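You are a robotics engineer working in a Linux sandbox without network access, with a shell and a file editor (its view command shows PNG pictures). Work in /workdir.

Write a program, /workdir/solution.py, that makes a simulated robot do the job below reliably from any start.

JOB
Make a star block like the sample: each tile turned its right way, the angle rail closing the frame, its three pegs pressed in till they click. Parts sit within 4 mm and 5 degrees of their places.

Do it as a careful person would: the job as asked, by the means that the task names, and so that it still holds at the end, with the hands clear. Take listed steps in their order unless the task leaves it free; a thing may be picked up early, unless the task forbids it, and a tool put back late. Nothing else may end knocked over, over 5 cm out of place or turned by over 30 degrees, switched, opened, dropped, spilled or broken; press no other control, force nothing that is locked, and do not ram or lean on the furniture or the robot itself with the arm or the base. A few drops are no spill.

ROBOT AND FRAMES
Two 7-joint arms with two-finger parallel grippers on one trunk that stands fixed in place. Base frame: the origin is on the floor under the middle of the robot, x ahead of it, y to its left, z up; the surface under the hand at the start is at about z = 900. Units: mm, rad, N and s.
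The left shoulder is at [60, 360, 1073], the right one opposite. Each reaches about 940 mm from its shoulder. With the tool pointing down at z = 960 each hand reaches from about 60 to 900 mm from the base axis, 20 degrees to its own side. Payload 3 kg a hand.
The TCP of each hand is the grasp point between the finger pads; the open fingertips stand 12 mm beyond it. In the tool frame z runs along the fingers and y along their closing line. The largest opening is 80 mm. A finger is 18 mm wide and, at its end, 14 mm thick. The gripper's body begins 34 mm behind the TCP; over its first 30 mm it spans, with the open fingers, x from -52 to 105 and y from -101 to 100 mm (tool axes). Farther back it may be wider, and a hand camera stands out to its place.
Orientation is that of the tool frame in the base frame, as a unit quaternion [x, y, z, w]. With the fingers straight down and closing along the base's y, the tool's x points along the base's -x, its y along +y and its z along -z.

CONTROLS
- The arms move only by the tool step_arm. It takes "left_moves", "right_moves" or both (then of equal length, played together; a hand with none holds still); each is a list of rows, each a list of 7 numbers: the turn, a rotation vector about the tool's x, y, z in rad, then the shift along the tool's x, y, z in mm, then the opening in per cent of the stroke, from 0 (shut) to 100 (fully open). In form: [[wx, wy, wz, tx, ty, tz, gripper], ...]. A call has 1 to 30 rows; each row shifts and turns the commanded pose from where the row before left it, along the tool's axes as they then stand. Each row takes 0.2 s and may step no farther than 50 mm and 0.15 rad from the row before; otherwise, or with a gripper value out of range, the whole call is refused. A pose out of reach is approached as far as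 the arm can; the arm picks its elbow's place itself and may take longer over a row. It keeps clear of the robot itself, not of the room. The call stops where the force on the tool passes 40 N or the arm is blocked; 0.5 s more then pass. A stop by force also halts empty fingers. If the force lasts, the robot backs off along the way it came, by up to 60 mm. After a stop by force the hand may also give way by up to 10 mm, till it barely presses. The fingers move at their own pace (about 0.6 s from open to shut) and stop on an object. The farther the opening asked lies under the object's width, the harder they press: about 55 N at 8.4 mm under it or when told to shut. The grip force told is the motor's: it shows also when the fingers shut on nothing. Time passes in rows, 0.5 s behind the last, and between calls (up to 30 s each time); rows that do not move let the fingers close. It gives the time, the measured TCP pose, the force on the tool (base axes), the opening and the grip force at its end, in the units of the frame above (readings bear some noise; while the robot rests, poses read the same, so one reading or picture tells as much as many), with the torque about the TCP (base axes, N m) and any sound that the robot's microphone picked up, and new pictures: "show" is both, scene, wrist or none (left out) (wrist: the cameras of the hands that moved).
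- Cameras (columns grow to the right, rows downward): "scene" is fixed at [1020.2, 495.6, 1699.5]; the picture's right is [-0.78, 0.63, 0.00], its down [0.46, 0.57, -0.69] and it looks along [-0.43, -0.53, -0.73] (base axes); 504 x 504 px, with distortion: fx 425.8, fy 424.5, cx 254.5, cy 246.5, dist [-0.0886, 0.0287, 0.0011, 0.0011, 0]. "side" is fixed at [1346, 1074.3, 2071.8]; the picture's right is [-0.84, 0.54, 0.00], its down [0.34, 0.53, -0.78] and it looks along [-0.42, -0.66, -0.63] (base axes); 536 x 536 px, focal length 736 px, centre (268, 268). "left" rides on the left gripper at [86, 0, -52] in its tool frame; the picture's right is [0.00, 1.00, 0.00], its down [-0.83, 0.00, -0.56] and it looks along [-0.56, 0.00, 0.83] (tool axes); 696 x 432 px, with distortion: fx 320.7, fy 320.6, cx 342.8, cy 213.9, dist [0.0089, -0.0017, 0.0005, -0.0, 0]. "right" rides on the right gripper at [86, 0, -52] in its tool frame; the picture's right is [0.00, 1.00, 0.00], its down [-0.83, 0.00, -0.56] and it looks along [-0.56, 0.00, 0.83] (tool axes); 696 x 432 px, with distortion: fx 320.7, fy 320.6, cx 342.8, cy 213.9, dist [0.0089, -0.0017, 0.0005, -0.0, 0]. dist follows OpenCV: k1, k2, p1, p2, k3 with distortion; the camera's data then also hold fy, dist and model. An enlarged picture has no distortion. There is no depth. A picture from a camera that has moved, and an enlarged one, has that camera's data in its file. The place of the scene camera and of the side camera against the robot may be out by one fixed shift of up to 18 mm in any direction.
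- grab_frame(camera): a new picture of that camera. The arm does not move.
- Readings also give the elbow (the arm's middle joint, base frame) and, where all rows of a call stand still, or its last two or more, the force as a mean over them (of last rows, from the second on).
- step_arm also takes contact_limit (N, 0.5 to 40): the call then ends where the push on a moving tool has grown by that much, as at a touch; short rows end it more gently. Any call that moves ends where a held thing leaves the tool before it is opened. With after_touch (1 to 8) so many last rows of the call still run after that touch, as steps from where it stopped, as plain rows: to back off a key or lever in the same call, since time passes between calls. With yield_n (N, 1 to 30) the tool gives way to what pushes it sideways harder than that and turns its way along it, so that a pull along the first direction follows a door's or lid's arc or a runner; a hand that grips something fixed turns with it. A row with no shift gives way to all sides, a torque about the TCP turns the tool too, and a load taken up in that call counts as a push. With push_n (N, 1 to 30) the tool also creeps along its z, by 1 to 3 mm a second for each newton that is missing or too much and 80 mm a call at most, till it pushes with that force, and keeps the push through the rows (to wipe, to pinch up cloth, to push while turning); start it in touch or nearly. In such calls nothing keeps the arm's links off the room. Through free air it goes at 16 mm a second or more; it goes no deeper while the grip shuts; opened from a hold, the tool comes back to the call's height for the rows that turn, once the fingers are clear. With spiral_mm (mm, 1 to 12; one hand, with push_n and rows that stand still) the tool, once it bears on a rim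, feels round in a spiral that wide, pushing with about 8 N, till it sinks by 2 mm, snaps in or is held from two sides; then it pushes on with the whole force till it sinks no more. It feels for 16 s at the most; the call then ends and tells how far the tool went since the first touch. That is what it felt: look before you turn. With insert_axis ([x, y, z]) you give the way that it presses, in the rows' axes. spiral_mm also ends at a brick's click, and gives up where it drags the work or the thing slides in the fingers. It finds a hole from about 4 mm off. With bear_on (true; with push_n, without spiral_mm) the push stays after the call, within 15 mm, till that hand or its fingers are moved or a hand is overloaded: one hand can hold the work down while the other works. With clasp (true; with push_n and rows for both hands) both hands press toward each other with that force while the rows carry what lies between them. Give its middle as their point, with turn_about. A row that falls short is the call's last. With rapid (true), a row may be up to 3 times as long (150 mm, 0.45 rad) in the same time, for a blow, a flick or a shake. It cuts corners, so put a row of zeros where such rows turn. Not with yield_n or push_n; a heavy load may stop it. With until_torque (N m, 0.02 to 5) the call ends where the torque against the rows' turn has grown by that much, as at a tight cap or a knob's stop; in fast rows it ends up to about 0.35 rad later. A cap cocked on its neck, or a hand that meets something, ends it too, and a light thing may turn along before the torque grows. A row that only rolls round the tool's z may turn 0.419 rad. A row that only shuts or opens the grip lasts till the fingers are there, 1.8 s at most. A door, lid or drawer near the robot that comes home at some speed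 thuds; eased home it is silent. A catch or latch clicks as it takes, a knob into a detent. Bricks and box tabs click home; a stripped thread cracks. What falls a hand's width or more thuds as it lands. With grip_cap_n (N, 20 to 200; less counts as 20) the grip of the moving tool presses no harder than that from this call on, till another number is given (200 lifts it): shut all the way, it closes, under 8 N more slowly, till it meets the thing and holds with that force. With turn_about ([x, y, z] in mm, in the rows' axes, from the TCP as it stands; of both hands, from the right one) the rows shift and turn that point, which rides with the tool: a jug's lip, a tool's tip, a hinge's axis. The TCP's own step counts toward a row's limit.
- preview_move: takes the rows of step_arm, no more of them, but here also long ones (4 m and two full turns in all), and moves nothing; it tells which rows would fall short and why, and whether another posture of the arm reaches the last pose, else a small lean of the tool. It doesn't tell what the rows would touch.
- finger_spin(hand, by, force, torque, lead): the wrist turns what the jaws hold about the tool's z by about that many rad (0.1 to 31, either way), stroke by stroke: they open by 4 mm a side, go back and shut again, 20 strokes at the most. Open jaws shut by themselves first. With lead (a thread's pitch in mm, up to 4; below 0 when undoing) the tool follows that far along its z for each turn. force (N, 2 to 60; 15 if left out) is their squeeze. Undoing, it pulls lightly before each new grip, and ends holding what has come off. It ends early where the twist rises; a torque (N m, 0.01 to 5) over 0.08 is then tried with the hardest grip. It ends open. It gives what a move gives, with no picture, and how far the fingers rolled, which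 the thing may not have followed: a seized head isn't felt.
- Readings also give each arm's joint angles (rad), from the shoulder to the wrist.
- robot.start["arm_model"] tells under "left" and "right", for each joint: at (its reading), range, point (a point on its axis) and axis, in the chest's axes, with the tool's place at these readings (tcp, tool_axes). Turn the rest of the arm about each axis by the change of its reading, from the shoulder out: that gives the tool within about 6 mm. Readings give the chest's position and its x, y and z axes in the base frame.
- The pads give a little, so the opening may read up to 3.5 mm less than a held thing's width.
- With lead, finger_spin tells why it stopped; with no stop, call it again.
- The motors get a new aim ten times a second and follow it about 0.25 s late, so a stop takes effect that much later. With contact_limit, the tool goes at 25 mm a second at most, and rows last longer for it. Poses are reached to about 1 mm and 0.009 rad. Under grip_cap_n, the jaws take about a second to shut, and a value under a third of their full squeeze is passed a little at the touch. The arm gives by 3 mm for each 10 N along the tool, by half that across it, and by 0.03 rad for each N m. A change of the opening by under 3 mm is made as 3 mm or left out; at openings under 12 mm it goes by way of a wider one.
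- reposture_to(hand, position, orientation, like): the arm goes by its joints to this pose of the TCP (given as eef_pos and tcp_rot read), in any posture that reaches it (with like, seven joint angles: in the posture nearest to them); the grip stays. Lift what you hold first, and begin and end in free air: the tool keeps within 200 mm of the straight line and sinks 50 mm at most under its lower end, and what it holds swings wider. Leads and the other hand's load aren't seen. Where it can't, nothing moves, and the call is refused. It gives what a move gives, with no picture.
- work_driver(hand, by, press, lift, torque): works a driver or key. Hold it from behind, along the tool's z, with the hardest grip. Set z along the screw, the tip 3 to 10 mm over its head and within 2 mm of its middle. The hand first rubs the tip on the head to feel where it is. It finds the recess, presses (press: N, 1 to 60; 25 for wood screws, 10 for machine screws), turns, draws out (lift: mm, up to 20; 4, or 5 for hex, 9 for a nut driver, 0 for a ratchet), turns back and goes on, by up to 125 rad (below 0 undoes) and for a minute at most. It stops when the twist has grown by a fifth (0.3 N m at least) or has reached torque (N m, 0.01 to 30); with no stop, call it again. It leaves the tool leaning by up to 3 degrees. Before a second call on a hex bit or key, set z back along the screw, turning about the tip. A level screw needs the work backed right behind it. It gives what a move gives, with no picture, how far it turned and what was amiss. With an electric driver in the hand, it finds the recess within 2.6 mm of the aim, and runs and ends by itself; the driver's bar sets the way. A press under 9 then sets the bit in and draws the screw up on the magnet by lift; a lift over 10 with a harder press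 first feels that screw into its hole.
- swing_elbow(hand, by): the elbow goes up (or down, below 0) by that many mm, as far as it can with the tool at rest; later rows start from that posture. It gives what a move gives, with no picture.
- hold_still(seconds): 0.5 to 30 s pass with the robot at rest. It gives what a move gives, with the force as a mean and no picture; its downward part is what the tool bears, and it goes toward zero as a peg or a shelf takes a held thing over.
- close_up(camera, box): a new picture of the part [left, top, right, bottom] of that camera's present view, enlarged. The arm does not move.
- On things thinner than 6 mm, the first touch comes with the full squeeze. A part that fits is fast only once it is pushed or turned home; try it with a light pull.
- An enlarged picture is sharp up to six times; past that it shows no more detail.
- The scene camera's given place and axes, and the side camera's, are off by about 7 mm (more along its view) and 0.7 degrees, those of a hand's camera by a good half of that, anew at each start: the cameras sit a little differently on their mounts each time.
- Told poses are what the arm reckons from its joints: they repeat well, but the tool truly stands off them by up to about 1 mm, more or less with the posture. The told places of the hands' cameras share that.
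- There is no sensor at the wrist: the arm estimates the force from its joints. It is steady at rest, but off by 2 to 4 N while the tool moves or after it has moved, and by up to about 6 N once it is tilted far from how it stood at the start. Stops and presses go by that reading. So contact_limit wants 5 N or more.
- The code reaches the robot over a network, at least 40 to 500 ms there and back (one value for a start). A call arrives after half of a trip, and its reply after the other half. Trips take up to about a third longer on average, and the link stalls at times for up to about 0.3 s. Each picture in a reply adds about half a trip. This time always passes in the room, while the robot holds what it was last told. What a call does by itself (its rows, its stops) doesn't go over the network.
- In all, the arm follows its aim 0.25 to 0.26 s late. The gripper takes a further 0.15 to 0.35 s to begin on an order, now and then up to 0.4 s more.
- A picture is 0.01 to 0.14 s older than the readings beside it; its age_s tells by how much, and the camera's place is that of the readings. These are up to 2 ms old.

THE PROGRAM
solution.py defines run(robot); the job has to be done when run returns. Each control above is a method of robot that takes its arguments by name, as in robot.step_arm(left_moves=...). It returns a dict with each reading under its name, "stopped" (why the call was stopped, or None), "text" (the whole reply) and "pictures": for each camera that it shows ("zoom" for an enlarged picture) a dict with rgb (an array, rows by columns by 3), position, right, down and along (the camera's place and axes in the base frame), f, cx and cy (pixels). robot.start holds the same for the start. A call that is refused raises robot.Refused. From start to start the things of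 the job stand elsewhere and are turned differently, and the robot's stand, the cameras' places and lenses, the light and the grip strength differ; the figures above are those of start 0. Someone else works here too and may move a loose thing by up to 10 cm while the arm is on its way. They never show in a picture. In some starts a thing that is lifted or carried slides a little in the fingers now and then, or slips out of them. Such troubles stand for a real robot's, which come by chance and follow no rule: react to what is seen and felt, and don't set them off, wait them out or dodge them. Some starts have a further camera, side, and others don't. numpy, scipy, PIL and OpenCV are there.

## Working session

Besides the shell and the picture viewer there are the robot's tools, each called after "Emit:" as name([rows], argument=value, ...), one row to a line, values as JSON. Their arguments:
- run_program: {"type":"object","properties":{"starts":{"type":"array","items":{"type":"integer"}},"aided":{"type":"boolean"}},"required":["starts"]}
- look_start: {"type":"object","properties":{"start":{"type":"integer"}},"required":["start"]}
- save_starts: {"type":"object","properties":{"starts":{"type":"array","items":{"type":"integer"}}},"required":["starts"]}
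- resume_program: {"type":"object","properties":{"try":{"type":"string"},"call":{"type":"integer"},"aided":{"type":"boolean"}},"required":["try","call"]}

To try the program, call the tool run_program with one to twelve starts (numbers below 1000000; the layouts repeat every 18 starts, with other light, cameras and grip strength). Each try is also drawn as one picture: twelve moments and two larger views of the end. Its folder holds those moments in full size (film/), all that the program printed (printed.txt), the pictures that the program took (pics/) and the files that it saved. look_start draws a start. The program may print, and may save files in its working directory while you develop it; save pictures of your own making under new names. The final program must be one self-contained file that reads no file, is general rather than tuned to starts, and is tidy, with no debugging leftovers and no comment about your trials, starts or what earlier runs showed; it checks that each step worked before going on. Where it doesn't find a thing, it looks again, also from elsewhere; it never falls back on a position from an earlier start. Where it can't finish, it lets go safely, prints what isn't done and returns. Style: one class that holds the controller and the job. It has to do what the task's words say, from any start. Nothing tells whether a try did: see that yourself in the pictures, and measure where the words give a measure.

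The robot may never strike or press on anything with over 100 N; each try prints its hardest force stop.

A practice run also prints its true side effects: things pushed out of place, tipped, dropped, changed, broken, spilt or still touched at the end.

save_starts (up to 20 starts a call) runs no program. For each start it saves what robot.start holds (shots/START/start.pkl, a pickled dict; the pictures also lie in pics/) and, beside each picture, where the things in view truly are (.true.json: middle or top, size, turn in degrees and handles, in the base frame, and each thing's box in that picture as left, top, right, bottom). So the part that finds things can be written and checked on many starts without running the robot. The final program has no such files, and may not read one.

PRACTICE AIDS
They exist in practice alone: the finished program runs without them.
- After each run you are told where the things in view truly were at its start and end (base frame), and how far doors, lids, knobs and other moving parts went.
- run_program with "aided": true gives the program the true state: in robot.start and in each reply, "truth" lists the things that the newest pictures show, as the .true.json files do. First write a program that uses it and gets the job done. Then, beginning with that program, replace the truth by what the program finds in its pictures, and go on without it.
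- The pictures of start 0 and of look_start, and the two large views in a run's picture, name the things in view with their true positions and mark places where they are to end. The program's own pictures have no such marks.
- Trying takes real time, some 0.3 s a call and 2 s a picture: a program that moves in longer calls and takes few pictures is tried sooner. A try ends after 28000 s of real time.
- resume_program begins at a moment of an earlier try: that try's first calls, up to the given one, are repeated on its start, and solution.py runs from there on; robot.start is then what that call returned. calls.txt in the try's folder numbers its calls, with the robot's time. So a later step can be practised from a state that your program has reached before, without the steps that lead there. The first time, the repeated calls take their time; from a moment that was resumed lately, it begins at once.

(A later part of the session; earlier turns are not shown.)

```bash
cd /workdir && sed -n 1,470p src/job.py
```

```text
    # ------------------------------------------------------------ getting to know the scene

    def locate_board(self):
        """Find the board in a wide view and calibrate the right camera on it."""
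        self.use("right")
        for x, y, yaw in ((540, -175, 0), (500, -50, 20), (500, -300, 0), (450, 100, 30), (420, -175, 0)):
            self.travel("right", np.array([x, y, 1260, yaw, 15, 0.0]), opening=0)
            self.board = find_board(self.look("right"), (x + 160, y))
            if self.board is not None and self.calibrate_camera("right", 20.0):
                return
        raise RuntimeError("I can't find the board")

    def calibrate_camera(self, hand, trust):
        """Learn the camera's true place on the hand and its colour cast from views of the board."""
        arm, side = self.arms[hand], 1 if hand == "right" else -1
        views = [self.inspect(hand, place(self.board, [0, 0, FLOOR_H]), away, side * yaw, pitch, 118)
                 for yaw, pitch, away in ((0, 25, 300), (0, -15, 260), (90, 10, 280), (180, 25, 300))]
        guesses = [self.board @ frame(x, y, z) for x, y, z in itertools.product((-6, 6), repeat=3)]
        fits = [best_fit(view, BOARD_SHAPE, guesses, [8, 8, 8, 2, 0, 0]) for view in views]
        for _ in range(2):
            fits = [fit(view, BOARD_SHAPE, found.pose, [3, 3, 3, 1, 1.5, 1.5]) for view, found in zip(views, fits)]
            self.note("cal", hand, [100 * found.quality for found in fits])  #DBG
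            good = [(view, found) for view, found in zip(views, fits) if found.quality > 0.75]
            if len(good) < 2:
                return False
            mount, board, spread = calibrate(*zip(*good), self.board, trust)
            fits = [SimpleNamespace(pose=view.camera @ inverse(camera_pose(view, mount)) @ board) for view in views]
        self.note("mount", hand, coords(inverse(CAMERA) @ mount @ CAMERA), coords(board), spread)  #DBG
        if len(good) < 3 or spread > 0.6:
            return False
        floor = list(itertools.product(range(-60, 61, 10), range(-60, 61, 10), [FLOOR_H]))
        colours = np.concatenate([colours_at(view, place(found.pose, floor)) for view, found in good])
        red, blue = np.median(chroma(colours), 0) - (0.26, 0.42)
        arm.mount, arm.balance = mount, arm.balance * np.exp([-red, 0, blue])
        self.board = frame(*board[:2, 3], MAT_Z, coords(board)[3])
        return True

    def study_sample(self):
        """Read the design off the sample, and keep the hands away from that side of the table."""
        for x, y, yaw in ((60, -360, -70), (60, -300, -50), (300, 0, 0), (60, 360, 70)):
            view = self.inspect("right", place(self.board, [x, y, 90]), 470, yaw, -25)
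            found = read_sample(view)
            if found is None:
                continue
            closer = read_sample(self.look("right", place(found[1], square(150))))
            if closer is not None and closer[0] == found[0]:
                self.design, face = closer
                self.fixtures.append((inverse(face), np.array([-104, -104, -200]), np.array([104, 104, 17])))
                self.note("sample", "".join(k[0] + str(t // 90) for k, t in self.design.values()))  #DBG
                return
        raise RuntimeError("I can't read the sample")

    def note_tiles(self, view, centre, radius):
        """Bring the list of loose tiles up to date with a view. Returns those seen in it."""
        known = [tile.pose for tile in self.tiles if np.linalg.norm(tile.pose[:2, 3] - centre[:2]) < radius]
        seen = []
        for tile in find_tiles(view, centre, radius, known, solids(BOARD_SHAPE, self.board) + self.laid_solids()):
            rivals = [other for other in self.tiles if distance(tile.pose, other.pose) < 0.85 * TILE]
            for other in rivals:
                if other.kind == tile.kind and distance(tile.pose, other.pose) < 5:
                    tile.quality = max(tile.quality, other.quality) + 0.03
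            possible = not self.on_board(tile.pose, 15) and in_sight(view, place(tile.pose, TILE_CORE), self.fixtures).any()
            if possible and all(tile.quality >= min(other.quality, 0.88) for other in rivals):
                self.tiles = [other for other in self.tiles if not listed(other, rivals)] + [tile]
                seen.append(tile)
        return seen

    def note_holder(self, view, centre, radius):
        """Bring the pose of the pegs' holder up to date with a view."""
        stock = len(RAIL_HOLES) - len(self.pinned) - len(self.fallen)
        holder = find_holder(view, centre, radius, stock, [] if self.holder is None else [self.holder])
        at_sample = holder is not None and inside(place(holder, square(HOLDER[1], HOLDER_H)), self.fixtures)
        self.holder = None if at_sample else holder

    def on_board(self, pose, margin=TILE / 2):
        return np.abs(place(inverse(self.board), pose[:3, 3])[:2]).max() < BOARD + margin

    def sweep(self, turn):
        """Views all round the board, with the hand turned by that much."""
        for x, y, away, yaw in ((-60, -150, 370, 0), (-90, 190, 370, 20), (-190, 380, 330, 30), (100, 160, 300, 0),
                                (100, -200, 300, 0), (-200, -150, 300, 0), (-200, 130, 300, 0)):
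            point = place(self.board, [x, y, 0])
            yield self.inspect("right", point, away - abs(turn), yaw + turn), point

    def survey(self):
        """Look round the board till all tiles that are still wanted, the rail and the pegs are found."""
        self.tiles = []
        for turn in (0, 50):
            for view, point in self.sweep(turn):
                self.note_tiles(view, point, 340)
                if turn and self.origin is not None and self.missing():
                    self.tiles += filter(None, [self.spot_stray(view, point, 220)])
                if self.rail is None:
                    self.rail = find_rail(view, point, 340, self.parts(), dropped=turn > 0)
                if self.holder is None:
                    self.note_holder(view, point, 340)
                self.note("survey", turn, len(self.tiles), self.missing(), self.rail is not None, self.holder is not None)  #DBG
                if not self.missing() and self.rail is not None and self.holder is not None:
                    return

    def view_board(self, blinds=(), turn=0):
        """Look down on the board and measure anew where it lies."""
        for away, yaw in ((250, 0), (300, 60), (340, 0)):
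            view = self.inspect(self.hand, place(self.board, [0, 0, FLOOR_H]), away, yaw + turn, 20, away / 2)
            if self.track_board(view, 6, blinds):
                return view
            if away > 250:
                moved = find_board(self.look(self.hand), self.board[:3, 3])
                self.board = self.board if moved is None else moved
        raise RuntimeError("I have lost sight of the board")

    def track_board(self, view, reach, blinds):
        """Follow the board if it has slid by up to reach. Returns whether it shows in the view."""
        found = fit(view, BOARD_SHAPE, self.board, [reach, reach, 0, reach / 2, 0, 0],
                    [*self.parts(self.board), *blinds])
        self.note("board", found.quality, coords(inverse(self.board) @ found.pose)[[0, 1, 3]])  #DBG
        shows = found.quality > 0.7 and mat_share(view, place(found.pose, BOARD_FACE)) < 0.04
        if shows:
            self.board = found.pose
        return shows

    def retrace(self):
        """Views along the last carry, from where the load was missed back to where it was taken."""
        missed, self.lost = self.lost[:2], None
        back = np.zeros(2) if self.origin is None else self.origin.stance[:2] - missed
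        length = max(np.linalg.norm(back), 1.0)
        for (away, yaw), run in itertools.product(((270, 0), (310, 70)), np.arange(40, length + 150, 150)):
            point = np.r_[missed + back * min(run / length, 1), LEVELS[1]]
            yield self.inspect(self.hand, point, away, yaw, 25, away / 2), point

    # ------------------------------------------------------------ handling

    def way_to(self, hand, part, hold, width, cost):
        """The way to take a part with this hold (the tool's pose in the part's frame), or None."""
        stance = self.stance_for(hand, part.pose @ hold)
        opening = stance is not None and self.widest_opening(stance, part.pose, width)
        gaps = (np.abs(coords(inverse(pose) @ part.pose @ hold)) for pose in self.blocked)
        if not opening or any(np.all(gap < (6, 6, 6, 6, 3, 3)) for gap in gaps):
            return None
        return SimpleNamespace(hand=hand, part=part, hold=hold, stance=stance, width=width, opening=opening,
                               cost=cost + (width + 18 - opening) / 3)

    def widest_opening(self, stance, pose, width):
        """The widest opening with which the hand has room round the part at this pose, or None."""
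        openings = [width + spare for spare in (18, 12, 8, 5)]
        return next((opening for opening in openings if self.clearance(stance, opening, pose) > 0.5), None)

    def approach(self, way, away):
        """Bring the hand that far from its hold, where its camera sees the part. Returns whether it is there."""
        self.use(way.hand)
        stance = stance_of(tool_pose(way.stance) @ frame(z=-away), way.stance[3])
        return not self.travel(way.hand, self.within_reach(way.hand, stance), opening=way.width + 18)

    def grasp(self, way, pose, up=(0, 0, 1)):
        """Come down round the part, now seen at this pose, close on it and lift. Returns whether it is held."""
        hand, stance = way.hand, stance_of(pose @ way.hold, way.stance[3])
        opening = self.widest_opening(stance, pose, way.width) or way.opening
        self.origin = SimpleNamespace(stance=stance, opening=opening)
        self.move(hand, self.within_reach(hand, stance + np.r_[20 * np.array(up), 0, 0, 0]), opening=opening)
        stopped = self.move(hand, stance, contact_limit=10)
        held = not stopped and 0.65 * way.width < self.grip(hand, 0) < way.width + 2.5
        self.note("  grasp", opening, bool(stopped), self.reading[hand + "_width"], self.reading[hand + "_grip_force"])  #DBG
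        if stopped:
            self.blocked.append(tool_pose(stance))
        if not held:
            self.grip(hand, opening)
            self.lost = stance[:3]
        self.lift(hand, 25)
        return held and self.loaded(hand)

    def loaded(self, hand):
        """Whether the shut fingers still have something between them. If not, note where it was missed."""
        if self.reading["stopped"]:
            self.grip(hand, 0)
        if self.reading[hand + "_width"] < 4:
            self.note("SLIP", self.arms[hand].aim)  #DBG
            self.lost = self.position(hand)
        return self.reading[hand + "_width"] >= 4

    def check_hold(self, hand, body, hold):
        """The hold as it now is, or None if the part has slipped out."""
        if not self.loaded(hand):
            return None
        slide = measure_hold(self.look(hand), body, hold)
        self.note("  hold", *measure_hold.last)  #DBG
        if slide is None:
            return hold
        x, _, z, _, pitch, _ = coords(slide)
        return hold @ inverse(frame(x, 0, z, 0, pitch * (abs(pitch) > 1.5)))

    def set_down(self, hand, stance, opening, aside=np.zeros(3), early=6):
        """Lower the load beside its place, slide it over by aside, let go and lift the hand.

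        Returns False, without letting go, if the load slips out or touches more than early mm too high.
        """
        beside = stance - np.r_[aside, 0, 0, 0]
        self.move(hand, self.within_reach(hand, raised(beside, 22)))
        if not self.loaded(hand):
            return False
        self.move(hand, raised(beside, 1.5), raised(stance, 1.5), raised(stance, 0.3), contact_limit=8)
        self.note("  down", stance_of(self.tool(hand), stance[3]) - stance, self.reading[hand + "_ft_force"])  #DBG
        down = self.loaded(hand) and self.position(hand)[2] < stance[2] + early
        if down:
            self.grip(hand, opening)
        self.lift(hand, 26)
        return down

    def put_back(self):
        """Return whatever is in the hand to where it was taken."""
        hand = self.hand
        if self.arms[hand].opening == 0 and self.reading[hand + "_width"] >= 4:
            self.note("put back")  #DBG
            self.travel(hand, self.within_reach(hand, raised(self.origin.stance, 45)))
            self.set_down(hand, self.origin.stance, self.origin.opening, early=np.inf)
            self.lost = self.position(hand)

    def find_room(self, ways, rest, usable):
        """One of the ways and a free place to which it can bring its part so that it is usable, or None.

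        rest is the part's pose on the ground, in the frame of that place.
        """
        spots = [spot for spot in self.vacated if not inside(place(spot, FOOTPRINT), self.parts())]
        spots.sort(key=lambda spot: distance(spot, self.board @ frame(-200, -50)))
        for way in sorted(ways, key=lambda way: way.cost + (way.hand == "left"))[:12]:
            heading = coords(way.part.pose @ inverse(rest))[3]
            for spot, turn in itertools.product(spots[:6], (0, 45, -45, 90, -90, 135, -135, 180)):
                moved = SimpleNamespace(**{**vars(way.part), "pose": frame(*spot[:3, 3], heading + turn) @ rest})
                stance = self.stance_for(way.hand, moved.pose @ way.hold)
                if stance is not None and self.clearance(stance, way.width + 8) > 1.5 and usable(moved):
                    self.note("fetch", way.hand, way.stance, stance)  #DBG
                    way.moved, way.landing = moved, stance
                    return way
        return None

    def carry_off(self, way):
        """Bring the held part to the free place that was found for it. Returns whether it lies there."""
        self.travel(way.hand, self.within_reach(way.hand, raised(way.landing, 35)))
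        return self.loaded(way.hand) and self.set_down(way.hand, way.landing, way.width + 8, early=np.inf)

    def push(self, point, ahead, run, *but):
        """With the flank of the shut fingers, push over the last run mm up to the point.

        The point's height is that of the fingertips. Returns whether the hand has room to do so.
        """
        hand, heading = self.hand, np.degrees(np.arctan2(ahead[1], ahead[0]))
        tips = np.array([(x, y, z) for x, y in rectangle(FINGER_W / 2, FINGER_T) for z in (TIP, TIP - 8)])
        options = []
        for lean, yaw in itertools.product((0, 5, -5, 10, -10, 15, -15, 20, -20), (-90, 90)):
            for pitch, roll in ((lean, 0), (0, lean)):
                pose = tool_pose([0, 0, 0, heading + yaw, pitch, roll])
                corners = place(pose, tips)
                pose[:3, 3] = point - (corners @ ahead).max() * ahead - [0, 0, corners[:, 2].min()]
                end = self.stance_for(hand, pose)
                if end is not None:
                    options.append((abs(lean) + abs(end[3] - self.arms[hand].aim[3]) / 30, len(options), end))
        for _, _, end in sorted(options):
            start = end - np.r_[run * ahead, 0, 0, 0]
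            if min(self.clearance(stance, 0, *but) for stance in (start, end - np.r_[4 * ahead, 0, 0, 0])) < 0:
                continue
            self.travel(hand, raised(start, 20), floor=start[2] + 20, opening=0)
            stopped = self.move(hand, start, contact_limit=8) or self.move(hand, end, contact_limit=12)
            self.note("  push", end, bool(stopped), stance_of(self.tool(hand), end[3]) - end, self.reading[hand + "_ft_force"])  #DBG
            back = self.arms[hand].aim - np.r_[3 * ahead, 0, 0, 0]
            self.move(hand, back, self.within_reach(hand, raised(back, 30)))
            return True
        self.note("  no push", point, ahead)  #DBG
        return False

    def pointing(self, point, *but):
        """A hand and its stance with the shut fingertips on top of the point, or None."""
        for lean, hand, yaw in itertools.product(LEANS, (self.hand, "right"), (0, 90, -90, 180)):
            stance = self.stance_for(hand, tool_pose([*point + [0, 0, lowest(lean)], yaw, lean, 0]))
            if stance is not None and self.clearance(raised(stance, 2), 0, *but) > 0:
                return hand, stance
        return None

    # ------------------------------------------------------------ the tiles

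    def strays(self):
        """The loose tiles that lie on the board or lean on it."""
        return [tile for tile in self.tiles if tile.pose[2, 3] > MAT_Z + 1 and self.on_board(tile.pose)]

    def missing(self):
        """The kinds of which fewer tiles are known than are still to be laid."""
        known = [tile.kind for tile in self.tiles if tile.quality > SURE]
        wanted = [self.design[cell][0] for cell in CELLS if cell not in self.laid]
        return [kind for kind in STOCK if known.count(kind) < wanted.count(kind)]

    def spot_stray(self, view, centre, radius):
        """The best seen tile of a missing kind in the view that is neither laid nor listed, or None."""
        fixed, tiles = solids(BOARD_SHAPE, self.board) + self.laid_solids(), []
        known = [tile.pose for tile in self.tiles if tile.quality > SURE]
        known += [self.board @ pose for pose in self.laid.values()]

        def is_new(tile):
            behind = [pose for pose in known if distance(on_level(view, tile.pose, pose[2, 3]), pose) < 15]
            on_top = tile.quality > 0.94 and all(tile.pose[2, 3] > pose[2, 3] + 10 for pose in behind)
            return (on_top or not behind) and not inside(place(tile.pose, TILE_CORE), fixed + self.fixtures)

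        for leaning in (False, True):
            tiles += [tile for tile in find_strays(view, centre, radius, fixed, leaning)
                      if tile.kind in self.missing() and is_new(tile)]
            if any(tile.quality > 0.9 for tile in tiles):
                break
        self.note("strays", self.missing(), *[np.r_[coords(tile.pose), 100 * tile.quality] for tile in sorted(tiles, key=lambda t: -t.quality)[:3]])  #DBG
        return max(tiles, key=lambda tile: tile.quality, default=None)

    def recover_tile(self):
        """Find the tile that got away and list it, and see that it has not knocked the laid ones."""
        found = []
        for view, point in self.retrace():
            found += filter(None, [self.spot_stray(view, point, 130)])
            if found and found[-1].quality > SURE:
                break
        self.tiles += sorted(found, key=lambda tile: tile.quality)[-1:]
        self.tidy_tiles()

    def tile_ways(self, hand, tile, sides=(0, 90, 180, 270)):
        """The ways to take a tile by two of its sides or, at odd angles, by two of its corners."""
        ways = []
        for lean, side, height in itertools.product(LEANS, sides, (4.0, 6.5, 9.0)):
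            width, back = (TILE, 24) if side % 90 == 0 else (TILE * np.sqrt(2), TIP)
            grip = tool_pose([back * np.sin(np.radians(lean)), 0, height + lowest(lean), 0, lean, 0])
            cost = abs(lean) / 4 + 2 * (height - 4) + (width - TILE) / 2
            ways.append(self.way_to(hand, tile, frame(yaw=side) @ grip, width, cost))
        return list(filter(None, ways))

    def setting(self, hold, cell, turn):
        """Where to set a held tile down: short of its cell, with room for the finger between."""
        goal, strays = cell_pose(cell, turn), [tile.pose for tile in self.strays()]
        axis = int(np.argmax(np.abs((goal @ hold)[:2, 1])))
        ahead, aside = np.eye(3)[axis], np.eye(3)[1 - axis]
        for gap in (19, 31, 43, 55, 67):
            guided = gap < 35 or cell[1 - axis] == 0
            pose = shifted(goal, -gap * ahead - (0.3 if guided else 1.5) * aside)
            stance = self.stance_for("right", self.board @ pose @ hold)
            if stance is not None and pose[axis, 3] > 16 - BOARD and self.clearance(stance, 44, *strays) > 0:
                return SimpleNamespace(pose=pose, stance=stance, axis=axis, gap=gap,
                                       aside=self.board[:3, :3] @ aside)
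        return None

    def direct_way(self, tiles, cell):
        """The best way for the right hand to bring one of the tiles to the cell, or None."""
        kind, turn = self.design[cell]
        ways = [way for tile in tiles if tile.kind == kind for way in self.tile_ways("right", tile)]
        best, least = None, np.inf
        for way in sorted(ways, key=lambda way: way.cost):
            for each in (0, 90, 180, 270) if kind == "plain" else [turn]:
                setting = way.cost < least and self.setting(way.hold, cell, each)
                if setting:
                    cost = way.cost + (setting.gap - 19) / 12 + abs(setting.stance[3] - way.stance[3]) / 200
                    if cost < least:
                        best, least, way.turn, way.setting = way, cost, each, setting
        return best

    def take_tile(self, way):
        """Look at the tile from close by and pick it up. Returns whether it is in the hand."""
        tile = way.part
        if not self.approach(way, 75):
            return False
        view, grounded = self.look(way.hand), tile.pose[2, 3] < MAT_Z + 1
        seen = self.note_tiles(view, tile.pose[:3, 3], 140) if grounded else []
        self.tiles = [other for other in self.tiles if other is not tile]
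        if not grounded:
            seen = list(filter(None, [measure_stray(view, tile.pose, self.parts())]))
            self.tiles += seen
        same = [other for other in seen if other.kind == tile.kind and distance(other.pose, tile.pose) < 10]
        fresh = same[0] if same else recognise_tile(view, tile, self.parts())
        self.note("take", way.hand, tile.kind, way.stance, fresh and coords(inverse(tile.pose) @ fresh.pose), fresh and fresh.quality)  #DBG
        if fresh is None:
            self.lost = None if grounded else tile.pose[:3, 3]
            return False
        turn = coords(inverse(fresh.pose) @ tile.pose)[3]
        if tile.kind == "plain":
            fresh.pose = fresh.pose @ frame(yaw=turn - wrap(turn, 90))
        stance = stance_of(fresh.pose @ way.hold, way.stance[3])
        if (np.abs(stance - way.stance).max() > 20 or self.overreach(way.hand, stance) > 5
                or self.widest_opening(stance, fresh.pose, way.width) is None):
            return False
        self.tiles = [other for other in self.tiles if other is not fresh]
        if grounded and not self.on_board(fresh.pose, 50):
            self.vacated.append(fresh.pose)
        return self.grasp(way, fresh.pose, fresh.pose[:3, 2])

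    def fetch_tile(self, tiles, cell):
        """Move a tile that can't be laid from where it is to a free place. Returns whether there was a way."""
        ways = [way for hand in self.arms for tile in tiles for way in self.tile_ways(hand, tile, range(0, 360, 45))]
        kind = self.design[cell][0]
        way = self.find_room(ways, np.eye(4), lambda moved: moved.kind != kind or self.direct_way([moved], cell))
        if way is not None and self.take_tile(way) and self.carry_off(way):
            self.tiles.append(way.moved)
        return way is not None

    def drag_tile(self, tile):
        """With the fingertips on its top, pull a hemmed-in tile into the open. Returns whether there was a way."""
        others = self.parts(tile.pose) + self.fixtures
        ground = place(tile.pose, square(TILE / 2))[:, 2].min()
        touch = self.pointing(place(tile.pose, [0, 0, TILE_H]), tile.pose)
        for run, heading in itertools.product((25, 45, 70) if touch else (), range(0, 360, 30)):
            (hand, start), step = touch, place(frame(yaw=heading), [run, 0, 0])
            end = start + np.r_[step, 0, 0, 0]
            moved = SimpleNamespace(pose=frame(*end[:2], ground, coords(tile.pose)[3]))
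            path = [moved.pose] + [shifted(tile.pose, step * k / 5) for k in range(1, 6)]
            if any(inside(place(pose, TILE_RIM), others) for pose in path) or not self.reachable(hand, end):
                continue
            self.tiles = [other for other in self.tiles if other is not tile]
            if self.tile_ways("right", moved):
                self.note("drag", start, step)  #DBG
                self.use(hand)
                self.travel(hand, raised(start, 15), floor=start[2] + 15, opening=0)
                self.move(hand, raised(start, -6), pace=3, contact_limit=5)
                self.move(hand, np.r_[end[:2], self.arms[hand].aim[2:]], pace=4, push_n=6)
                self.lift(hand, 50)
                self.lost = end[:3]
                return True
            self.tiles.append(tile)
        return False

    def misfit(self, cell, pose):
        """How far a tile at this pose on the board is short of its cell along x and y, and how far askew."""
        kind, turn = self.design[cell]
        return (cell_pose(cell) - pose)[:2, 3], wrap(coords(pose)[3] - turn, 90 if kind == "plain" else 360)

    def sits(self, cell, pose, short_by, askew_by):
        short, askew = self.misfit(cell, pose)
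        return short.max() < short_by and abs(askew) < askew_by

    def measure_laid(self, view, cell, pose):
        """The pose on the board of the cell's tile, which lies about at this pose, or None."""
        kind, blinds = self.design[cell][0], solids(BOARD_SHAPE, self.board) + self.laid_solids(cell)
        guesses = [self.board @ pose @ frame(yaw=-share * self.misfit(cell, pose)[1]) for share in (1, 0)]
        rough = best_fit(view, body_of(kind), guesses, [9, 9, 0, 10, 0, 0], blinds)
        tile = fit_tile(view, kind, rough.pose, blinds)
        if tile is None:
            return None
        seen, turned = read_tile(view, tile.pose, blinds, 0.85)
        wrong = seen not in (None, "plain") and (seen != kind or not np.allclose(turned, tile.pose))
        return None if wrong else inverse(self.board) @ tile.pose

    def push_tile(self, pose, cell, axis, extra=0.5):
        """Push the tile at this pose on the board along one axis into its cell."""
        point = pose[:3, 3] + [0, 0, 4]
        point[axis] = cell_pose(cell)[axis, 3] - TILE / 2 + extra
        run = point[axis] - place(pose, TILE_CORNERS)[:, axis].min() + 5
        self.push(place(self.board, point), self.board[:3, axis], run)

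    def seat(self, cell, pose):
        """Check the tile at this pose on the board and nudge it into its cell. Returns whether it is there."""
        for attempt in range(7):
            views = (self.view_board(solids(PLAIN_TILE, self.board @ pose, 3), turn) for turn in (0, 70))
            poses = (self.measure_laid(view, cell, pose) for view in views)
            pose = next((found for found in poses if found is not None), None)
            self.note("  seat", cell, *(("NOT SEATED",) if pose is None else self.misfit(cell, pose)))  #DBG
            if pose is None:
                break
            if self.sits(cell, pose, *((1.3, 2) if attempt < 2 else (2.5, 4))):
                self.laid[cell] = pose
                return True
            axis = int(np.argmax(self.misfit(cell, pose)[0]))
            self.push_tile(pose, cell, axis, min(0.4 * (attempt + 2), 2))
            pose[axis, 3] = cell_pose(cell)[axis, 3]
        self.lost = place(self.board, cell_pose(cell)[:3, 3])
        return False

    def tidy_tiles(self):
        """Measure the laid tiles anew and nudge back those that have left their cells."""
        self.use("right")
        view = self.view_board()
        poses = {cell: self.measure_laid(view, cell, pose) for cell, pose in self.laid.items()}
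```

```bash
cd /workdir && sed -n 470,930p src/job.py
```

```text
        poses = {cell: self.measure_laid(view, cell, pose) for cell, pose in self.laid.items()}
        for cell, pose in poses.items():
            if pose is not None and not self.sits(cell, pose, 2.5, 4):
                self.note("tidy", cell, *self.misfit(cell, pose))  #DBG
                del self.laid[cell]
                if not self.seat(cell, pose):
                    self.laid[cell], self.lost = pose, None

    def bring_tile(self, way, cell):
        """Carry the held tile to the board and push it into its cell. Returns whether it sits there."""
        hold, setting = way.hold, way.setting
        for _ in range(2):
            self.travel("right", self.within_reach("right", raised(setting.stance, 30)))
            hold = self.check_hold("right", body_of(way.part.kind), hold)
            if hold is None:
                return False
            setting = self.setting(hold, cell, way.turn) or setting
            if self.set_down("right", setting.stance, 44, 4 * setting.aside):
                self.push_tile(setting.pose, cell, setting.axis)
                return self.seat(cell, cell_pose(cell, way.turn))
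            if not self.loaded("right"):
                return False
        self.put_back()
        self.tiles.append(way.part)
        self.lost = setting.stance[:3]
        return False

    def slides_home(self, tile, cell):
        """Whether a stray lies flat on the board, turned about right, where pushes can bring it to the cell."""
        pose = inverse(self.board) @ tile.pose
        short, askew = self.misfit(cell, pose)
        return (tile.kind == self.design[cell][0] and abs(pose[2, 3] - FLOOR_H) < 1 and slope(pose) < 1
                and abs(askew) < 25 and short.min() > -3 and short.max() < 90)

    def lay(self, cell):
        kind, surveys = self.design[cell][0], 0
        for _ in range(16):
            if self.lost is not None:
                self.recover_tile()
            strays = self.strays()
            if strays and self.slides_home(strays[0], cell):
                self.tiles = [other for other in self.tiles if other is not strays[0]]
                if self.seat(cell, inverse(self.board) @ strays[0].pose):
                    return
                continue
            tiles = [tile for tile in self.tiles if tile.kind == kind]
            tiles = strays or [tile for tile in tiles if tile.quality > SURE] or tiles
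            way = self.direct_way(tiles, cell)
            if way is not None:
                if self.take_tile(way) and self.bring_tile(way, cell):
                    return
            elif not self.fetch_tile(tiles, cell) and not any(map(self.drag_tile, tiles)):
                if surveys == 2:
                    break
                self.survey()
                surveys += 1
        raise RuntimeError(f"I can't get a {kind} tile into row {cell[0] + 1}, column {cell[1] + 1}")

    # ------------------------------------------------------------ the rail

    def rail_way(self):
        """The best way to take the rail by a leg and set it down beside the tiles, or None."""
        ways = []
        for axis, along, side, lean in itertools.product((0, 1), (42, 32, 56), (0, 180), LEANS):
            ahead, aside = np.eye(3)[axis], np.eye(3)[1 - axis]
            hold = frame(*along * aside, 90 * (1 - axis) + side) @ tool_pose([0, 0, 3.5 + lowest(lean), 0, lean, 0])
            way = self.way_to("right", SimpleNamespace(pose=self.rail), hold, RAIL_W,
                              abs(lean) / 4 + abs(along - 42) / 8 + axis)
            if way is not None:
                slant = frame(*along * aside, 3 * (2 * axis - 1)) @ frame(*-along * aside)
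                way.goal, way.aside = shifted(RAIL_HOME, -16.5 * ahead - 1.5 * aside) @ slant, aside
                way.landing = self.stance_for("right", self.board @ way.goal @ hold)
                if way.landing is not None and self.clearance(way.landing, 22, self.rail) > -1:
                    way.cost += 5 * (abs(way.landing[3] - way.stance[3]) > 185)
                    ways.append(way)
        return min(ways, key=lambda way: way.cost, default=None)

    def bring_rail(self):
        """Carry the rail onto the board. Returns whether it was set down there."""
        way, known = self.rail_way(), self.rail
        if way is None or not self.approach(way, 110):
            self.rail = None
            return False
        dropped = slope(known) > 0.1 or known[2, 3] > MAT_Z + 0.1
        self.rail = find_rail(self.look("right"), known[:3, 3], 200, self.parts(known), [known], dropped)
        self.note("rail", way.stance, self.rail is not None and coords(inverse(known) @ self.rail))  #DBG
        if self.rail is None or np.abs(coords(inverse(known) @ self.rail)).max() > 10:
            self.lost = known[:3, 3] if self.rail is None and dropped else None
            return False
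        pose, hold, self.rail = self.rail, way.hold, None
        if not self.grasp(way, pose):
            return False
        for _ in range(2):
            self.travel("right", self.within_reach("right", raised(way.landing, 35)), floor=OVERHEAD + 15)
            hold = self.check_hold("right", RAIL_SHAPE, hold)
            if hold is None:
                return False
            landing = stance_of(self.board @ way.goal @ hold, way.landing[3])
            if self.set_down("right", landing, 22, 2.5 * self.board[:3, :3] @ way.aside):
                self.rail = self.board @ way.goal
                return True
            if not self.loaded("right"):
                return False
        self.put_back()
        return False

    def rail_short(self, rail):
        """How far each hole of a rail at this pose is short of the board's hole, along the board's x and y."""
        holes = RAIL_HOLES @ np.eye(2, 3)
        return (place(RAIL_HOME, holes) - place(inverse(self.board) @ rail, holes))[:, :2]

    def push_rail(self, axis, along):
        """Push a leg till the finger meets the board's side below it, so that the two are flush."""
        point, flank = np.array([along, along, FLOOR_H - 5]), np.zeros((2, 3))
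        point[axis] = 0.5 - BOARD
        flank[:, axis], flank[:, 1 - axis] = -RAIL_W / 2, along - RAIL_SEAT + np.array([-12, 12])
        nearest = min(place(inverse(self.board) @ self.rail, flank)[:, axis].min(), -BOARD)
        self.push(place(self.board, point), self.board[:3, axis], point[axis] - nearest + 6, self.rail)

    def seat_rail(self, slack=0.0):
        """Push the rail home till its holes stand over those of the board. Returns whether they do."""
        for attempt in range(10):
            view = self.view_board(solids(RAIL_SHAPE, self.board @ RAIL_HOME, 1))
            last, home = coords(inverse(self.board) @ self.rail), coords(RAIL_HOME)
            last[[2, 4, 5]] = home[[2, 4, 5]]
            guesses = [self.board @ frame(*last + (home - last) * share) for share in (1, 0.66, 0.33, 0)]
            found = best_fit(view, RAIL_SHAPE, guesses, [6, 6, 0, 3, 0, 0], self.parts(self.rail))
            found = fit(view, RAIL_SHAPE, found.pose, [3, 3, 0, 1.5, 0, 0], self.parts(self.rail))
            short, allowed = self.rail_short(found.pose), slack + 0.07 * attempt
            self.note("  rail seat", found.quality, short)  #DBG
            if found.quality < 0.6:
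                return False
            self.rail = found.pose
            if short.max() < 0.9 + allowed and short.min() > -1.3 - allowed:
                return True
            self.use("right")
            legs = [(short[[0, 1 + axis], axis], axis) for axis in (0, 1)]
            (corner, end), axis = max(legs, key=lambda leg: leg[0].max())
            self.push_rail(axis, -48 if min(corner, end) > 0.5 * max(corner, end) else 55 if end > corner else -75)
        return False

    def recover_rail(self):
        """Find the rail where it was dropped or else wherever it lies on the mat."""
        for view, point in self.retrace() if self.lost is not None else ():
            self.rail = find_rail(self.look(self.hand), point, 260, self.parts(), [self.board @ RAIL_HOME], True)
            self.note("dropped rail", self.rail is not None and coords(self.rail))  #DBG
            if self.rail is not None:
                return
        self.survey()

    def close_frame(self):
        for _ in range(8):
            if self.rail is None:
                self.recover_rail()
            if self.rail is None:
                break
            self.tidy_tiles()
            short, height = self.rail_short(self.rail), place(self.rail, RAIL_HOLES @ np.eye(2, 3))[:, 2]
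            near = short.min() > -15 and short.max() < 35 and np.abs(height - LEVELS[1]).max() < 6
            if near or self.bring_rail():
                if self.seat_rail():
                    return
                self.rail, self.lost = None, self.rail[:3, 3]
        raise RuntimeError("I can't close the frame with the rail")

    # ------------------------------------------------------------ the pegs

    def peg_pose(self, hole, depth=SHAFT_H):
        """The pose of a peg whose tip is that deep in one of the rail's holes."""
        return self.rail @ frame(*RAIL_HOLES[hole], RAIL_H + PEG_H - depth)

    def pegs_in_holder(self):
        """Look at the holder, and for it if it is not where it was. Returns the pegs in it."""
        for _ in range(2):
            if self.holder is None:
                self.survey()
            if self.holder is None:
                break
            point = place(self.holder, [0, 0, HOLDER_H])
            view = self.inspect(self.hand, point, 210, radius=110)
            self.note_holder(view, point, 120)
            if self.holder is not None:
                blinds = solids(HOLDER_SHAPE, self.holder)
                pegs = (measure_peg(view, self.holder @ slot, 3, blinds) for slot in SLOTS)
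                return list(filter(None, pegs))
        return []

    def spot_peg(self, view, centre, radius):
        """The best seen peg in the view that has fallen and is not yet listed, or None."""
        pegs = []
        for level, beneath in zip((TABLE_Z, *LEVELS), (TABLE_Z, MAT_Z, TABLE_Z, LEVELS[2])):
            for peg in find_fallen_pegs(view, centre, radius, level, self.parts()):
                head = frame(*place(peg.pose, [0, 0, -HEAD_H / 2]))
                ground = LEVELS[2] if self.on_board(head, 0) else ground_under(view, head, 14)
                if (ground == beneath and in_sight(view, head[:3, 3], self.fixtures) and not inside(head[:3, 3], self.parts())
                        and all(distance(peg.pose, other.pose) > PEG_H for other in self.fallen)):
                    pegs.append(peg)
        self.note("fallen", *[np.r_[peg.pose[:3, 3], heading_of(peg.pose), slope(peg.pose), 100 * peg.quality] for peg in sorted(pegs, key=lambda p: -p.quality)[:2]])  #DBG
        return max(pegs, key=lambda peg: peg.quality, default=None)

    def recover_peg(self, views):
        """Search the views for a peg that got away, and list it once a close look bears it out."""
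        for view, point in views:
            peg = self.spot_peg(view, point, 200)
            if peg is not None and peg.quality > 0.5:
                point = place(peg.pose, [0, 0, -PEG_H / 2])
                closer = (self.inspect(self.hand, point, 190, yaw, radius=55) for yaw in (0, 90))
                pegs = filter(None, (self.spot_peg(view, point, 55) for view in closer))
                peg = next((peg for peg in pegs if peg.quality > 0.6), None)
                if peg is not None:
                    self.fallen.append(peg)
                    return

    def peg_ways(self, hand, peg):
        """The ways to take a peg by its head so that it can be stood in a hole."""
        if upended(peg.pose):
            return []
        if slope(peg.pose) < 45:
            holds = [(frame(yaw=side) @ tool_pose([0, 0, lowest(lean) - HEAD_H, 0, lean, 0]), abs(lean))
                     for lean in LEANS for side in range(0, 360, 30)]
        else:
            head = inverse(peg.pose) @ frame(*place(peg.pose, [0, 0, -HEAD_H / 2]), heading_of(peg.pose))
            holds = [(head @ tool_pose([-6, 0, lowest(lean) - HEAD_R + 2, side, lean, 0]), -abs(lean))
                     for side, lean in ((180, 50), (180, 45), (180, 40), (0, -30), (0, -25))]
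        ways = (self.way_to(hand, peg, hold, 2 * HEAD_R, cost) for hold, cost in holds)
        return list(filter(None, ways))

    def over_hole(self, hand, hold, hole, near_yaw):
        """The pose of a held peg at the hole's mouth, turned so that the arm gets it in, or None."""
        options = []
        for turn in range(0, 360, 15):
            pose = self.peg_pose(hole, 0) @ frame(yaw=turn)
            stance = self.stance_for(hand, pose @ hold)
            if (stance is not None and self.overreach(hand, raised(stance, 12)) < -5
                    and self.clearance(raised(stance, -RAIL_H), 26) > 0.5):
                options.append((abs(stance[3] - near_yaw), turn, pose))
        return min(options)[2] if options else None

    def peg_way(self, pegs):
        """The best way to bring one of the pegs to one of the open holes, or None."""
        ways = [way for hand in self.arms for peg in pegs for way in self.peg_ways(hand, peg)]
        for way in ways:
            way.cost += 3 * (way.hand != self.hand) + abs(way.stance[3]) / 60
            way.cost += self.overreach("right", way.stance) / 200
        for hole in (2, 0, 1):
            for way in sorted(ways, key=lambda way: way.cost) if hole not in self.pinned else ():
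                if self.over_hole(way.hand, way.hold, hole, 0) is not None:
                    way.hole = hole
                    return way
        return None

    def take_peg(self, way):
        """Look at the peg from close by and pick it up. Returns whether it is in the hand."""
        peg, fallen = way.part, listed(way.part, self.fallen)
        self.fallen = [other for other in self.fallen if other is not peg]
        if not self.approach(way, 70 if fallen else 45):
            return False
        view = self.look(way.hand, place(peg.pose, [0, 0, -HEAD_H]) + square(42))
        if fallen:
            found = measure_fallen_peg(view, peg.pose, self.parts()) or peg     # the board may hide it from here
        else:
            found = measure_peg(view, peg.pose, 4, self.parts())
        self.note("peg", way.hand, way.stance, found and coords(inverse(peg.pose) @ found.pose), *measure_peg.last)  #DBG
        if found is None or not self.grasp(way, found.pose):
            return False
        self.lift(way.hand, 20)
        return self.loaded(way.hand)

    def topple_peg(self, peg):
        """Tip a peg that stands on its head onto its side. Returns whether there was a way."""
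        falls = [frame(*peg.pose[:3, 3], heading) for heading in range(0, 360, 30)]
        track = [(x, y, HEAD_R) for x in range(12, 60, 6) for y in (-3, 3)]
        falls = [fall for fall in falls if not inside(place(fall, track), self.parts() + self.fixtures)]
        falls.sort(key=lambda fall: not self.peg_way([SimpleNamespace(pose=fall @ frame(25) @ PEG_AT_REST)]))
        self.use("left" if peg.pose[1, 3] > 0 else "right")
        for fall in falls:
            if self.push(place(fall, [14, 0, PEG_H - 6]), fall[:3, 0], 26):
                self.fallen = [other for other in self.fallen if other is not peg]
                self.lost = place(fall, [25, 0, 0])
                return True
        return False

    def fetch_peg(self, peg):
        """Move a fallen peg to where it can be taken by its head. Returns whether there was a way."""
        if upended(peg.pose):
            return self.topple_peg(peg)
        head, middle = (inverse(peg.pose) @ frame(*place(peg.pose, [0, 0, -depth]), heading_of(peg.pose))
                        for depth in (HEAD_H / 2, PEG_H / 2))
        ways = []
        for hand, side, lean, aside in itertools.product(self.arms, range(0, 360, 90), LEANS, (0, 4, -4)):
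            grip = tool_pose([aside, 0, lowest(lean) - HEAD_R + 2, 0, lean, 0])
            centre, width = (head, 2 * HEAD_R) if side % 180 == 0 else (middle, PEG_H)
            cost = abs(lean) / 4 + abs(aside) + width / 4
            ways.append(self.way_to(hand, peg, centre @ frame(yaw=side) @ grip, width, cost))
        way = self.find_room(filter(None, ways), PEG_AT_REST, lambda moved: self.peg_way([moved]))
        if way is not None and self.take_peg(way) and self.carry_off(way):
            self.lost = way.landing[:3]
        return way is not None

    def aim_peg(self, hand, hold, hole):
        """Touch the rail beside the hole with the held peg, and look at the two in one picture.

        Returns the hold as it truly is and the peg's pose at the hole's mouth, or None.
        """
        mouth = self.over_hole(hand, hold, hole, self.arms[hand].aim[3])
        if mouth is None:
            return None
        behind = min(RAIL_RUNS[hole] @ self.rail[:3, :3].T, key=lambda run: run @ (mouth @ hold)[:3, 0])
        beside = self.stance_for(hand, mouth @ hold) + np.r_[10 * behind, 0, 0, 0]
        near = np.linalg.norm(self.arms[hand].aim[:2] - beside[:2]) < 20
        self.travel(hand, raised(beside, 12), floor=beside[2] + (12 if near else 30))
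        if self.loaded(hand):
            self.move(hand, raised(beside, -8), pace=3, contact_limit=7)
        if not self.loaded(hand):
            return None
        rim = mouth @ frame(z=-PEG_H)
        view = self.look(hand, place(rim, [*square(22), *square(22, 45)]))
        sight = view.eye - rim[:3, 3]
        if 20 < np.degrees(np.arcsin(sight[2] / np.linalg.norm(sight))) < 72:
            peg = measure_held_peg(view, hold, rim[2, 3])
            found = fit(view, HOLE_SHAPE, rim, [3, 3, 0, 0, 0, 0], solids(PEG_SHAPE, peg, 1))
            self.note("  aim", hole, *measure_held_peg.last, found.quality, found.count, (found.pose - rim)[:2, 3])  #DBG
            mouth = found.pose @ frame(z=PEG_H) if found.quality > 0.6 else mouth
        else:
            peg = view.tool @ inverse(hold)
            peg[2, 3] = mouth[2, 3]
        self.lift(hand, 5)
        return inverse(peg) @ view.tool, mouth

    def stand_peg(self, hand, hold, hole):
        """Lower the held peg into the hole and let go. Returns whether it did let go."""
        arm = self.arms[hand]
        for _ in range(5):
            aimed = self.aim_peg(hand, hold, hole)
            if aimed is None:
                break
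            (hold, mouth), before = aimed, hold
            if slope(before @ inverse(hold)) > 4:
                continue
            touch = stance_of(mouth @ hold, arm.aim[3])
            self.move(hand, raised(touch, 3))
            touch[:2] -= 0.7 * np.clip(self.position(hand)[:2] - touch[:2], -1, 1)
            if self.loaded(hand):
                self.move(hand, raised(touch, -RAIL_H), pace=3, contact_limit=12)
            self.note("  lower", stance_of(self.tool(hand), touch[3]) - touch, self.reading[hand + "_ft_force"])  #DBG
            if self.loaded(hand) and self.position(hand)[2] > touch[2] - 7:
                self.send(hand, [arm.aim] * 3, push_n=9, spiral_mm=6, insert_axis=(-hold[2, :3]).tolist())
                self.note("  spiral", stance_of(self.tool(hand), touch[3]) - touch, self.reading["stopped"])  #DBG
            if not self.loaded(hand):
                break
            if self.position(hand)[2] < touch[2] - 7:
                self.grip(hand, 26)
                self.lift(hand, 35)
                return True
            self.lift(hand, 20)
        self.put_back()
        return False

    def peg_stands(self, hole):
        """Whether a peg is seen standing in the hole."""
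        for yaw in (0, 70):
            view = self.inspect(self.hand, self.peg_pose(hole)[:3, 3], 170, yaw, 0, 45)
            for depth in (RAIL_H - 3, RAIL_H + 1, RAIL_H + 5, SHAFT_H):
                found = measure_peg(view, self.peg_pose(hole, depth), 2.5, solids(RAIL_SHAPE, self.rail))
                self.note("  stands", depth, *measure_peg.last)  #DBG
                if found:
                    return True
        return False

    def press_peg(self, hole):
        """Press on the peg's head with the shut fingers. Returns whether it is home."""
        touch, clicks = self.pointing(self.peg_pose(hole)[:3, 3]), self.clicks
        if touch is None:
            return False
        hand, end = touch
        self.use(hand)
        for depth, force in ((15, 30), (24, 37)):
            self.travel(hand, raised(end, 22), floor=end[2] + 22, opening=0)
            self.move(hand, raised(end, -depth), pace=1.4, contact_limit=force)
            proud = self.position(hand)[2] - end[2]
            self.note("  press", hand, end, self.clicks - clicks, proud, self.reading[hand + "_ft_force"])  #DBG
            self.move(hand, self.within_reach(hand, raised(end, 30)))
            if self.clicks > clicks:
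                return True
        return -2.5 < proud < 0.5

    def pin_rail(self):
        turns = [0, 50, -30]
        for _ in range(20):
            if len(self.pinned) == len(RAIL_HOLES):
                return
            if self.lost is not None:
                self.recover_peg(self.retrace())
            way = self.peg_way(self.fallen)
            if way is None and any(map(self.fetch_peg, self.fallen)):
                continue
            way = way or self.peg_way(self.pegs_in_holder())
            if way is None and not turns:
                break
            if way is None:
                self.fallen = []
                self.recover_peg(self.sweep(turns.pop(0)))
            elif self.take_peg(way):
                if self.stand_peg(way.hand, way.hold, way.hole):
                    self.lost = self.position(way.hand)
                if self.peg_stands(way.hole):
                    if not self.press_peg(way.hole):
                        raise RuntimeError("a peg won't click home")
                    self.pinned, self.lost = [*self.pinned, way.hole], None
                if len(self.pinned) < 2:
                    self.seat_rail(0.5)
        raise RuntimeError("I can't get all pegs into the rail")

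    # ------------------------------------------------------------ the whole job

    def prepare(self):
        for _ in range(3):
            self.locate_board()
            self.fixtures = [(inverse(self.board), np.array([-165, -700, -20]), np.array([400, -342, 300]))]
            self.study_sample()
            if self.calibrate_camera("left", 0.7):
                return self.survey()
        raise RuntimeError("I can't calibrate the left camera")

    def verify(self):
        """Take a last look at the block."""
        self.use("right")
        view = self.view_board()
        poses = {cell: self.measure_laid(view, cell, pose) for cell, pose in self.laid.items()}
        rail = fit(view, RAIL_SHAPE, self.rail, [5, 5, 0, 2, 0, 0], self.parts(self.rail))
        self.note("verify", [np.nan if pose is None else self.misfit(cell, pose)[0].max() for cell, pose in poses.items()], rail.quality, self.rail_short(rail.pose))  #DBG
        if any(pose is not None and not self.sits(cell, pose, 4, 5) for cell, pose in poses.items()):
            raise RuntimeError("a tile has left its place")
        if np.abs(self.rail_short(rail.pose)).max() > 4:
            raise RuntimeError("the rail has left its place")

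    def work(self):
        self.prepare()
        for cell in CELLS:
            self.lay(cell)
        self.close_frame()
        self.pin_rail()
        self.verify()

    def finish(self):
        """Do the job as far as it goes and end with the hands empty and clear."""
        try:
            self.work()
            print("Done: the tiles are laid like the sample, the rail closes the frame and the pegs are home.")
        except Exception as trouble:
            import traceback; self.note(traceback.format_exc())  #DBG
            print(f"Not done: {trouble}. {len(self.laid)} of 16 tiles are laid, {len(self.pinned)} of 3 pegs are in.")
            self.put_back()
        self.park(self.hand)


def run(robot):
    StarBlock(robot).finish()
```

```bash
cd /workdir && cat dev/t65.py && cat dev/lib.py && cat dev/drops.py && cat dev/build.py && tail -25 runs/029_start121/log.txt | cut -c1-200
```

```text
exec(open('/workdir/dev/lib.py').read())
g=load('025_start9')
v,j=g(15); print(len(j.fallen), len(j.tiles), len(j.vacated), j.pinned)
v,j=g(14)
p=frame(621.3,-14.8,910.5,10.6)@frame(pitch=-89)
f=measure_fallen_peg(v,p,j.parts()); print(f and f.quality, measure_peg.last)
peg=SimpleNamespace(pose=p,quality=1)
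print(j.peg_way([peg]))
j.take_peg=lambda w: print('take',w.stance,w.width,w.opening)
print(j.fetch_peg(peg))
show([v.image])
for t in j.tiles: print(t.kind,coords(t.pose)[:4],t.quality)
middle=inverse(p)@frame(*place(p,[0,0,-PEG_H/2]),heading_of(p))
for side in (90,270):
  for aside in (0,4,-4):
    pose=p@middle@frame(yaw=side)@tool_pose([aside,0,lowest(0)-HEAD_R+2,0,0,0])
    st=j.stance_for('right',pose); print(side,aside,st, st is not None and [round(j.clearance(st,PEG_H+s),2) for s in (18,12,8,5)])
print(coords(j.board))
import sys, json, glob, pickle, time, os
import numpy as np, cv2
np.set_printoptions(precision=2,suppress=True,linewidth=160)
exec(open('/workdir/src/head.py').read()+open('/workdir/src/vision.py').read()+open('/workdir/src/finders.py').read())
def start_view(s,hand='right'):
    d=pickle.load(open(f'/workdir/shots/{s}/start.pkl','rb'))
    T=np.eye(4); T[:3,:3]=Rotation.from_quat(d[hand+'_tcp_rot']).as_matrix(); T[:3,3]=d[hand+'_eef_pos']
    th={}
    for f in glob.glob(f'/workdir/shots/{s}/pics/*.true.json'):
        for t in json.load(open(f))['things']: th[tuple(t['centre'])]=t
    return make_view(d['pictures'][hand],T,np.eye(4),np.ones(3),80),list(th.values())
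def draw(im,view,body,pose,col=(255,0,255),k=1):
    ok=in_sight(view,place(pose,body.edges.mean(1)),solids(body,pose,-0.4))
    for a,b in project(view,place(pose,body.edges[ok])):
        cv2.line(im,tuple(int(x) for x in ((a+.5)*k-.5)*16),tuple(int(x) for x in ((b+.5)*k-.5)*16),col,1,cv2.LINE_AA,4)
def show(ims,cols=2,out='/workdir/dev/a.png',w=696,h=432):
    ims=[cv2.resize(np.clip(i,0,255).astype(np.uint8),(w,h),interpolation=cv2.INTER_AREA) for i in ims]
    while len(ims)%cols: ims.append(ims[0]*0)
    cv2.imwrite(out,np.vstack([np.hstack(ims[i:i+cols]) for i in range(0,len(ims),cols)])[...,::-1])
exec(open('/workdir/src/motion.py').read()+open('/workdir/src/job.py').read())
StarBlock.note=lambda self,*a: print(*a)
def load(run):
    d=glob.glob(f'/workdir/runs/{run}')[0]; out=[]
    files=[f for f in sorted(glob.glob(d+'/pics/*.png')) if not os.path.basename(f).startswith('000')]
    with open(d+'/views.pk','rb') as f:
        while True:
            try: out.append(pickle.load(f))
            except EOFError: break
    files=files[-len(out):]
    def get(k):
        p,tool,mount,bal,width,st,nc=out[k]
        v=make_view({**p,'rgb':cv2.imread(files[k])[...,::-1]},tool,mount,bal,width)
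        j=StarBlock.__new__(StarBlock); j.blocked=[]; j.__dict__.update(st); v.call=nc
        return v,j
    get.n=len(out)
    return get
DROP.update(tile=[0.004,2], rail=[0.03,1], peg=[0.05,3], seed=3)
import sys,os
src=''.join(open(f'/workdir/src/{n}.py').read() for n in ('head','vision','finders','motion','job'))
if 'final' in sys.argv:
    src=''.join(l for l in src.splitlines(True) if '#DBG' not in l)
else:
    src+=open('/workdir/dev/debug.py').read()
    for extra in sys.argv[1:]: src+=open(extra).read()
compile(src,'solution.py','exec')
open('/workdir/solution.py','w').write(src); print(len(src.splitlines()),'lines')
  972 p106 c535 unwind right [2.6 -0.7 -2.0 2.0 -1.7 1.6 -0.8]
  983 p107 c539   stands 11.00 0.57 34 1.00
      c541 SOUND ['heard: snap']
  991 p107 c541 STOP right stopped in row 28 (right hand): the force on the tool changed by as mu [675.8 -265.5 942.7 0.0 0.0 0.0] [1.6 0.5 14.8 0.1 -0.2 -0.1]
  991 p107 c541   press right [675.8 -265.5 957.7 0.0 0.0 0.0] 1 -0.20 [1.3 -0.3 2.5]
 1000 p109 c546 fallen [762.4 -171.8 940.5 -43.3 89.0 32.4] [753.3 -199.4 933.0 -180.0 180.0 27.4]
 1006 p110 c548 fallen [731.3 -67.4 910.5 136.3 89.0 92.5] [718.1 -58.8 903.0 -180.0 180.0 54.5]
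 1013 p111 c550 fallen [731.6 -66.9 910.5 139.5 89.0 87.5] [717.5 -57.2 903.0 -180.0 180.0 49.5]
 1024 p113 c554 fallen [739.2 -217.7 933.0 -180.0 180.0 41.0] [756.5 -217.0 933.0 -180.0 180.0 34.8]
 1031 p114 c556 fallen [731.8 -67.9 910.5 136.1 89.0 84.1] [734.0 -149.9 933.0 -180.0 180.0 32.4]
 1038 p115 c558 fallen [732.0 -66.9 910.5 139.4 89.0 76.8] [718.4 -56.9 903.0 -180.0 180.0 56.7]
 1049 p117 c562 fallen [770.3 -160.2 933.0 -180.0 180.0 27.6] [772.4 -185.5 933.0 -180.0 180.0 20.9]
 1055 p118 c564 fallen [731.0 -67.2 910.5 136.3 89.0 78.3] [718.1 -56.2 903.0 -180.0 180.0 63.9]
 1061 p119 c566 fallen [731.8 -66.9 910.5 139.7 89.0 83.9] [717.7 -56.6 903.0 -180.0 180.0 56.7]
 1068 p120 c568 Traceback (most recent call last):
  File "solution.py", line 2009, in finish
    self.work()
    ~~~~~~~~~^^
  File "solution.py", line 2003, in work
    self.pin_rail()
    ~~~~~~~~~~~~~^^
  File "solution.py", line 1973, in pin_rail
    raise RuntimeError("I can't get all pegs into the rail")
RuntimeError: I can't get all pegs into the rail
```

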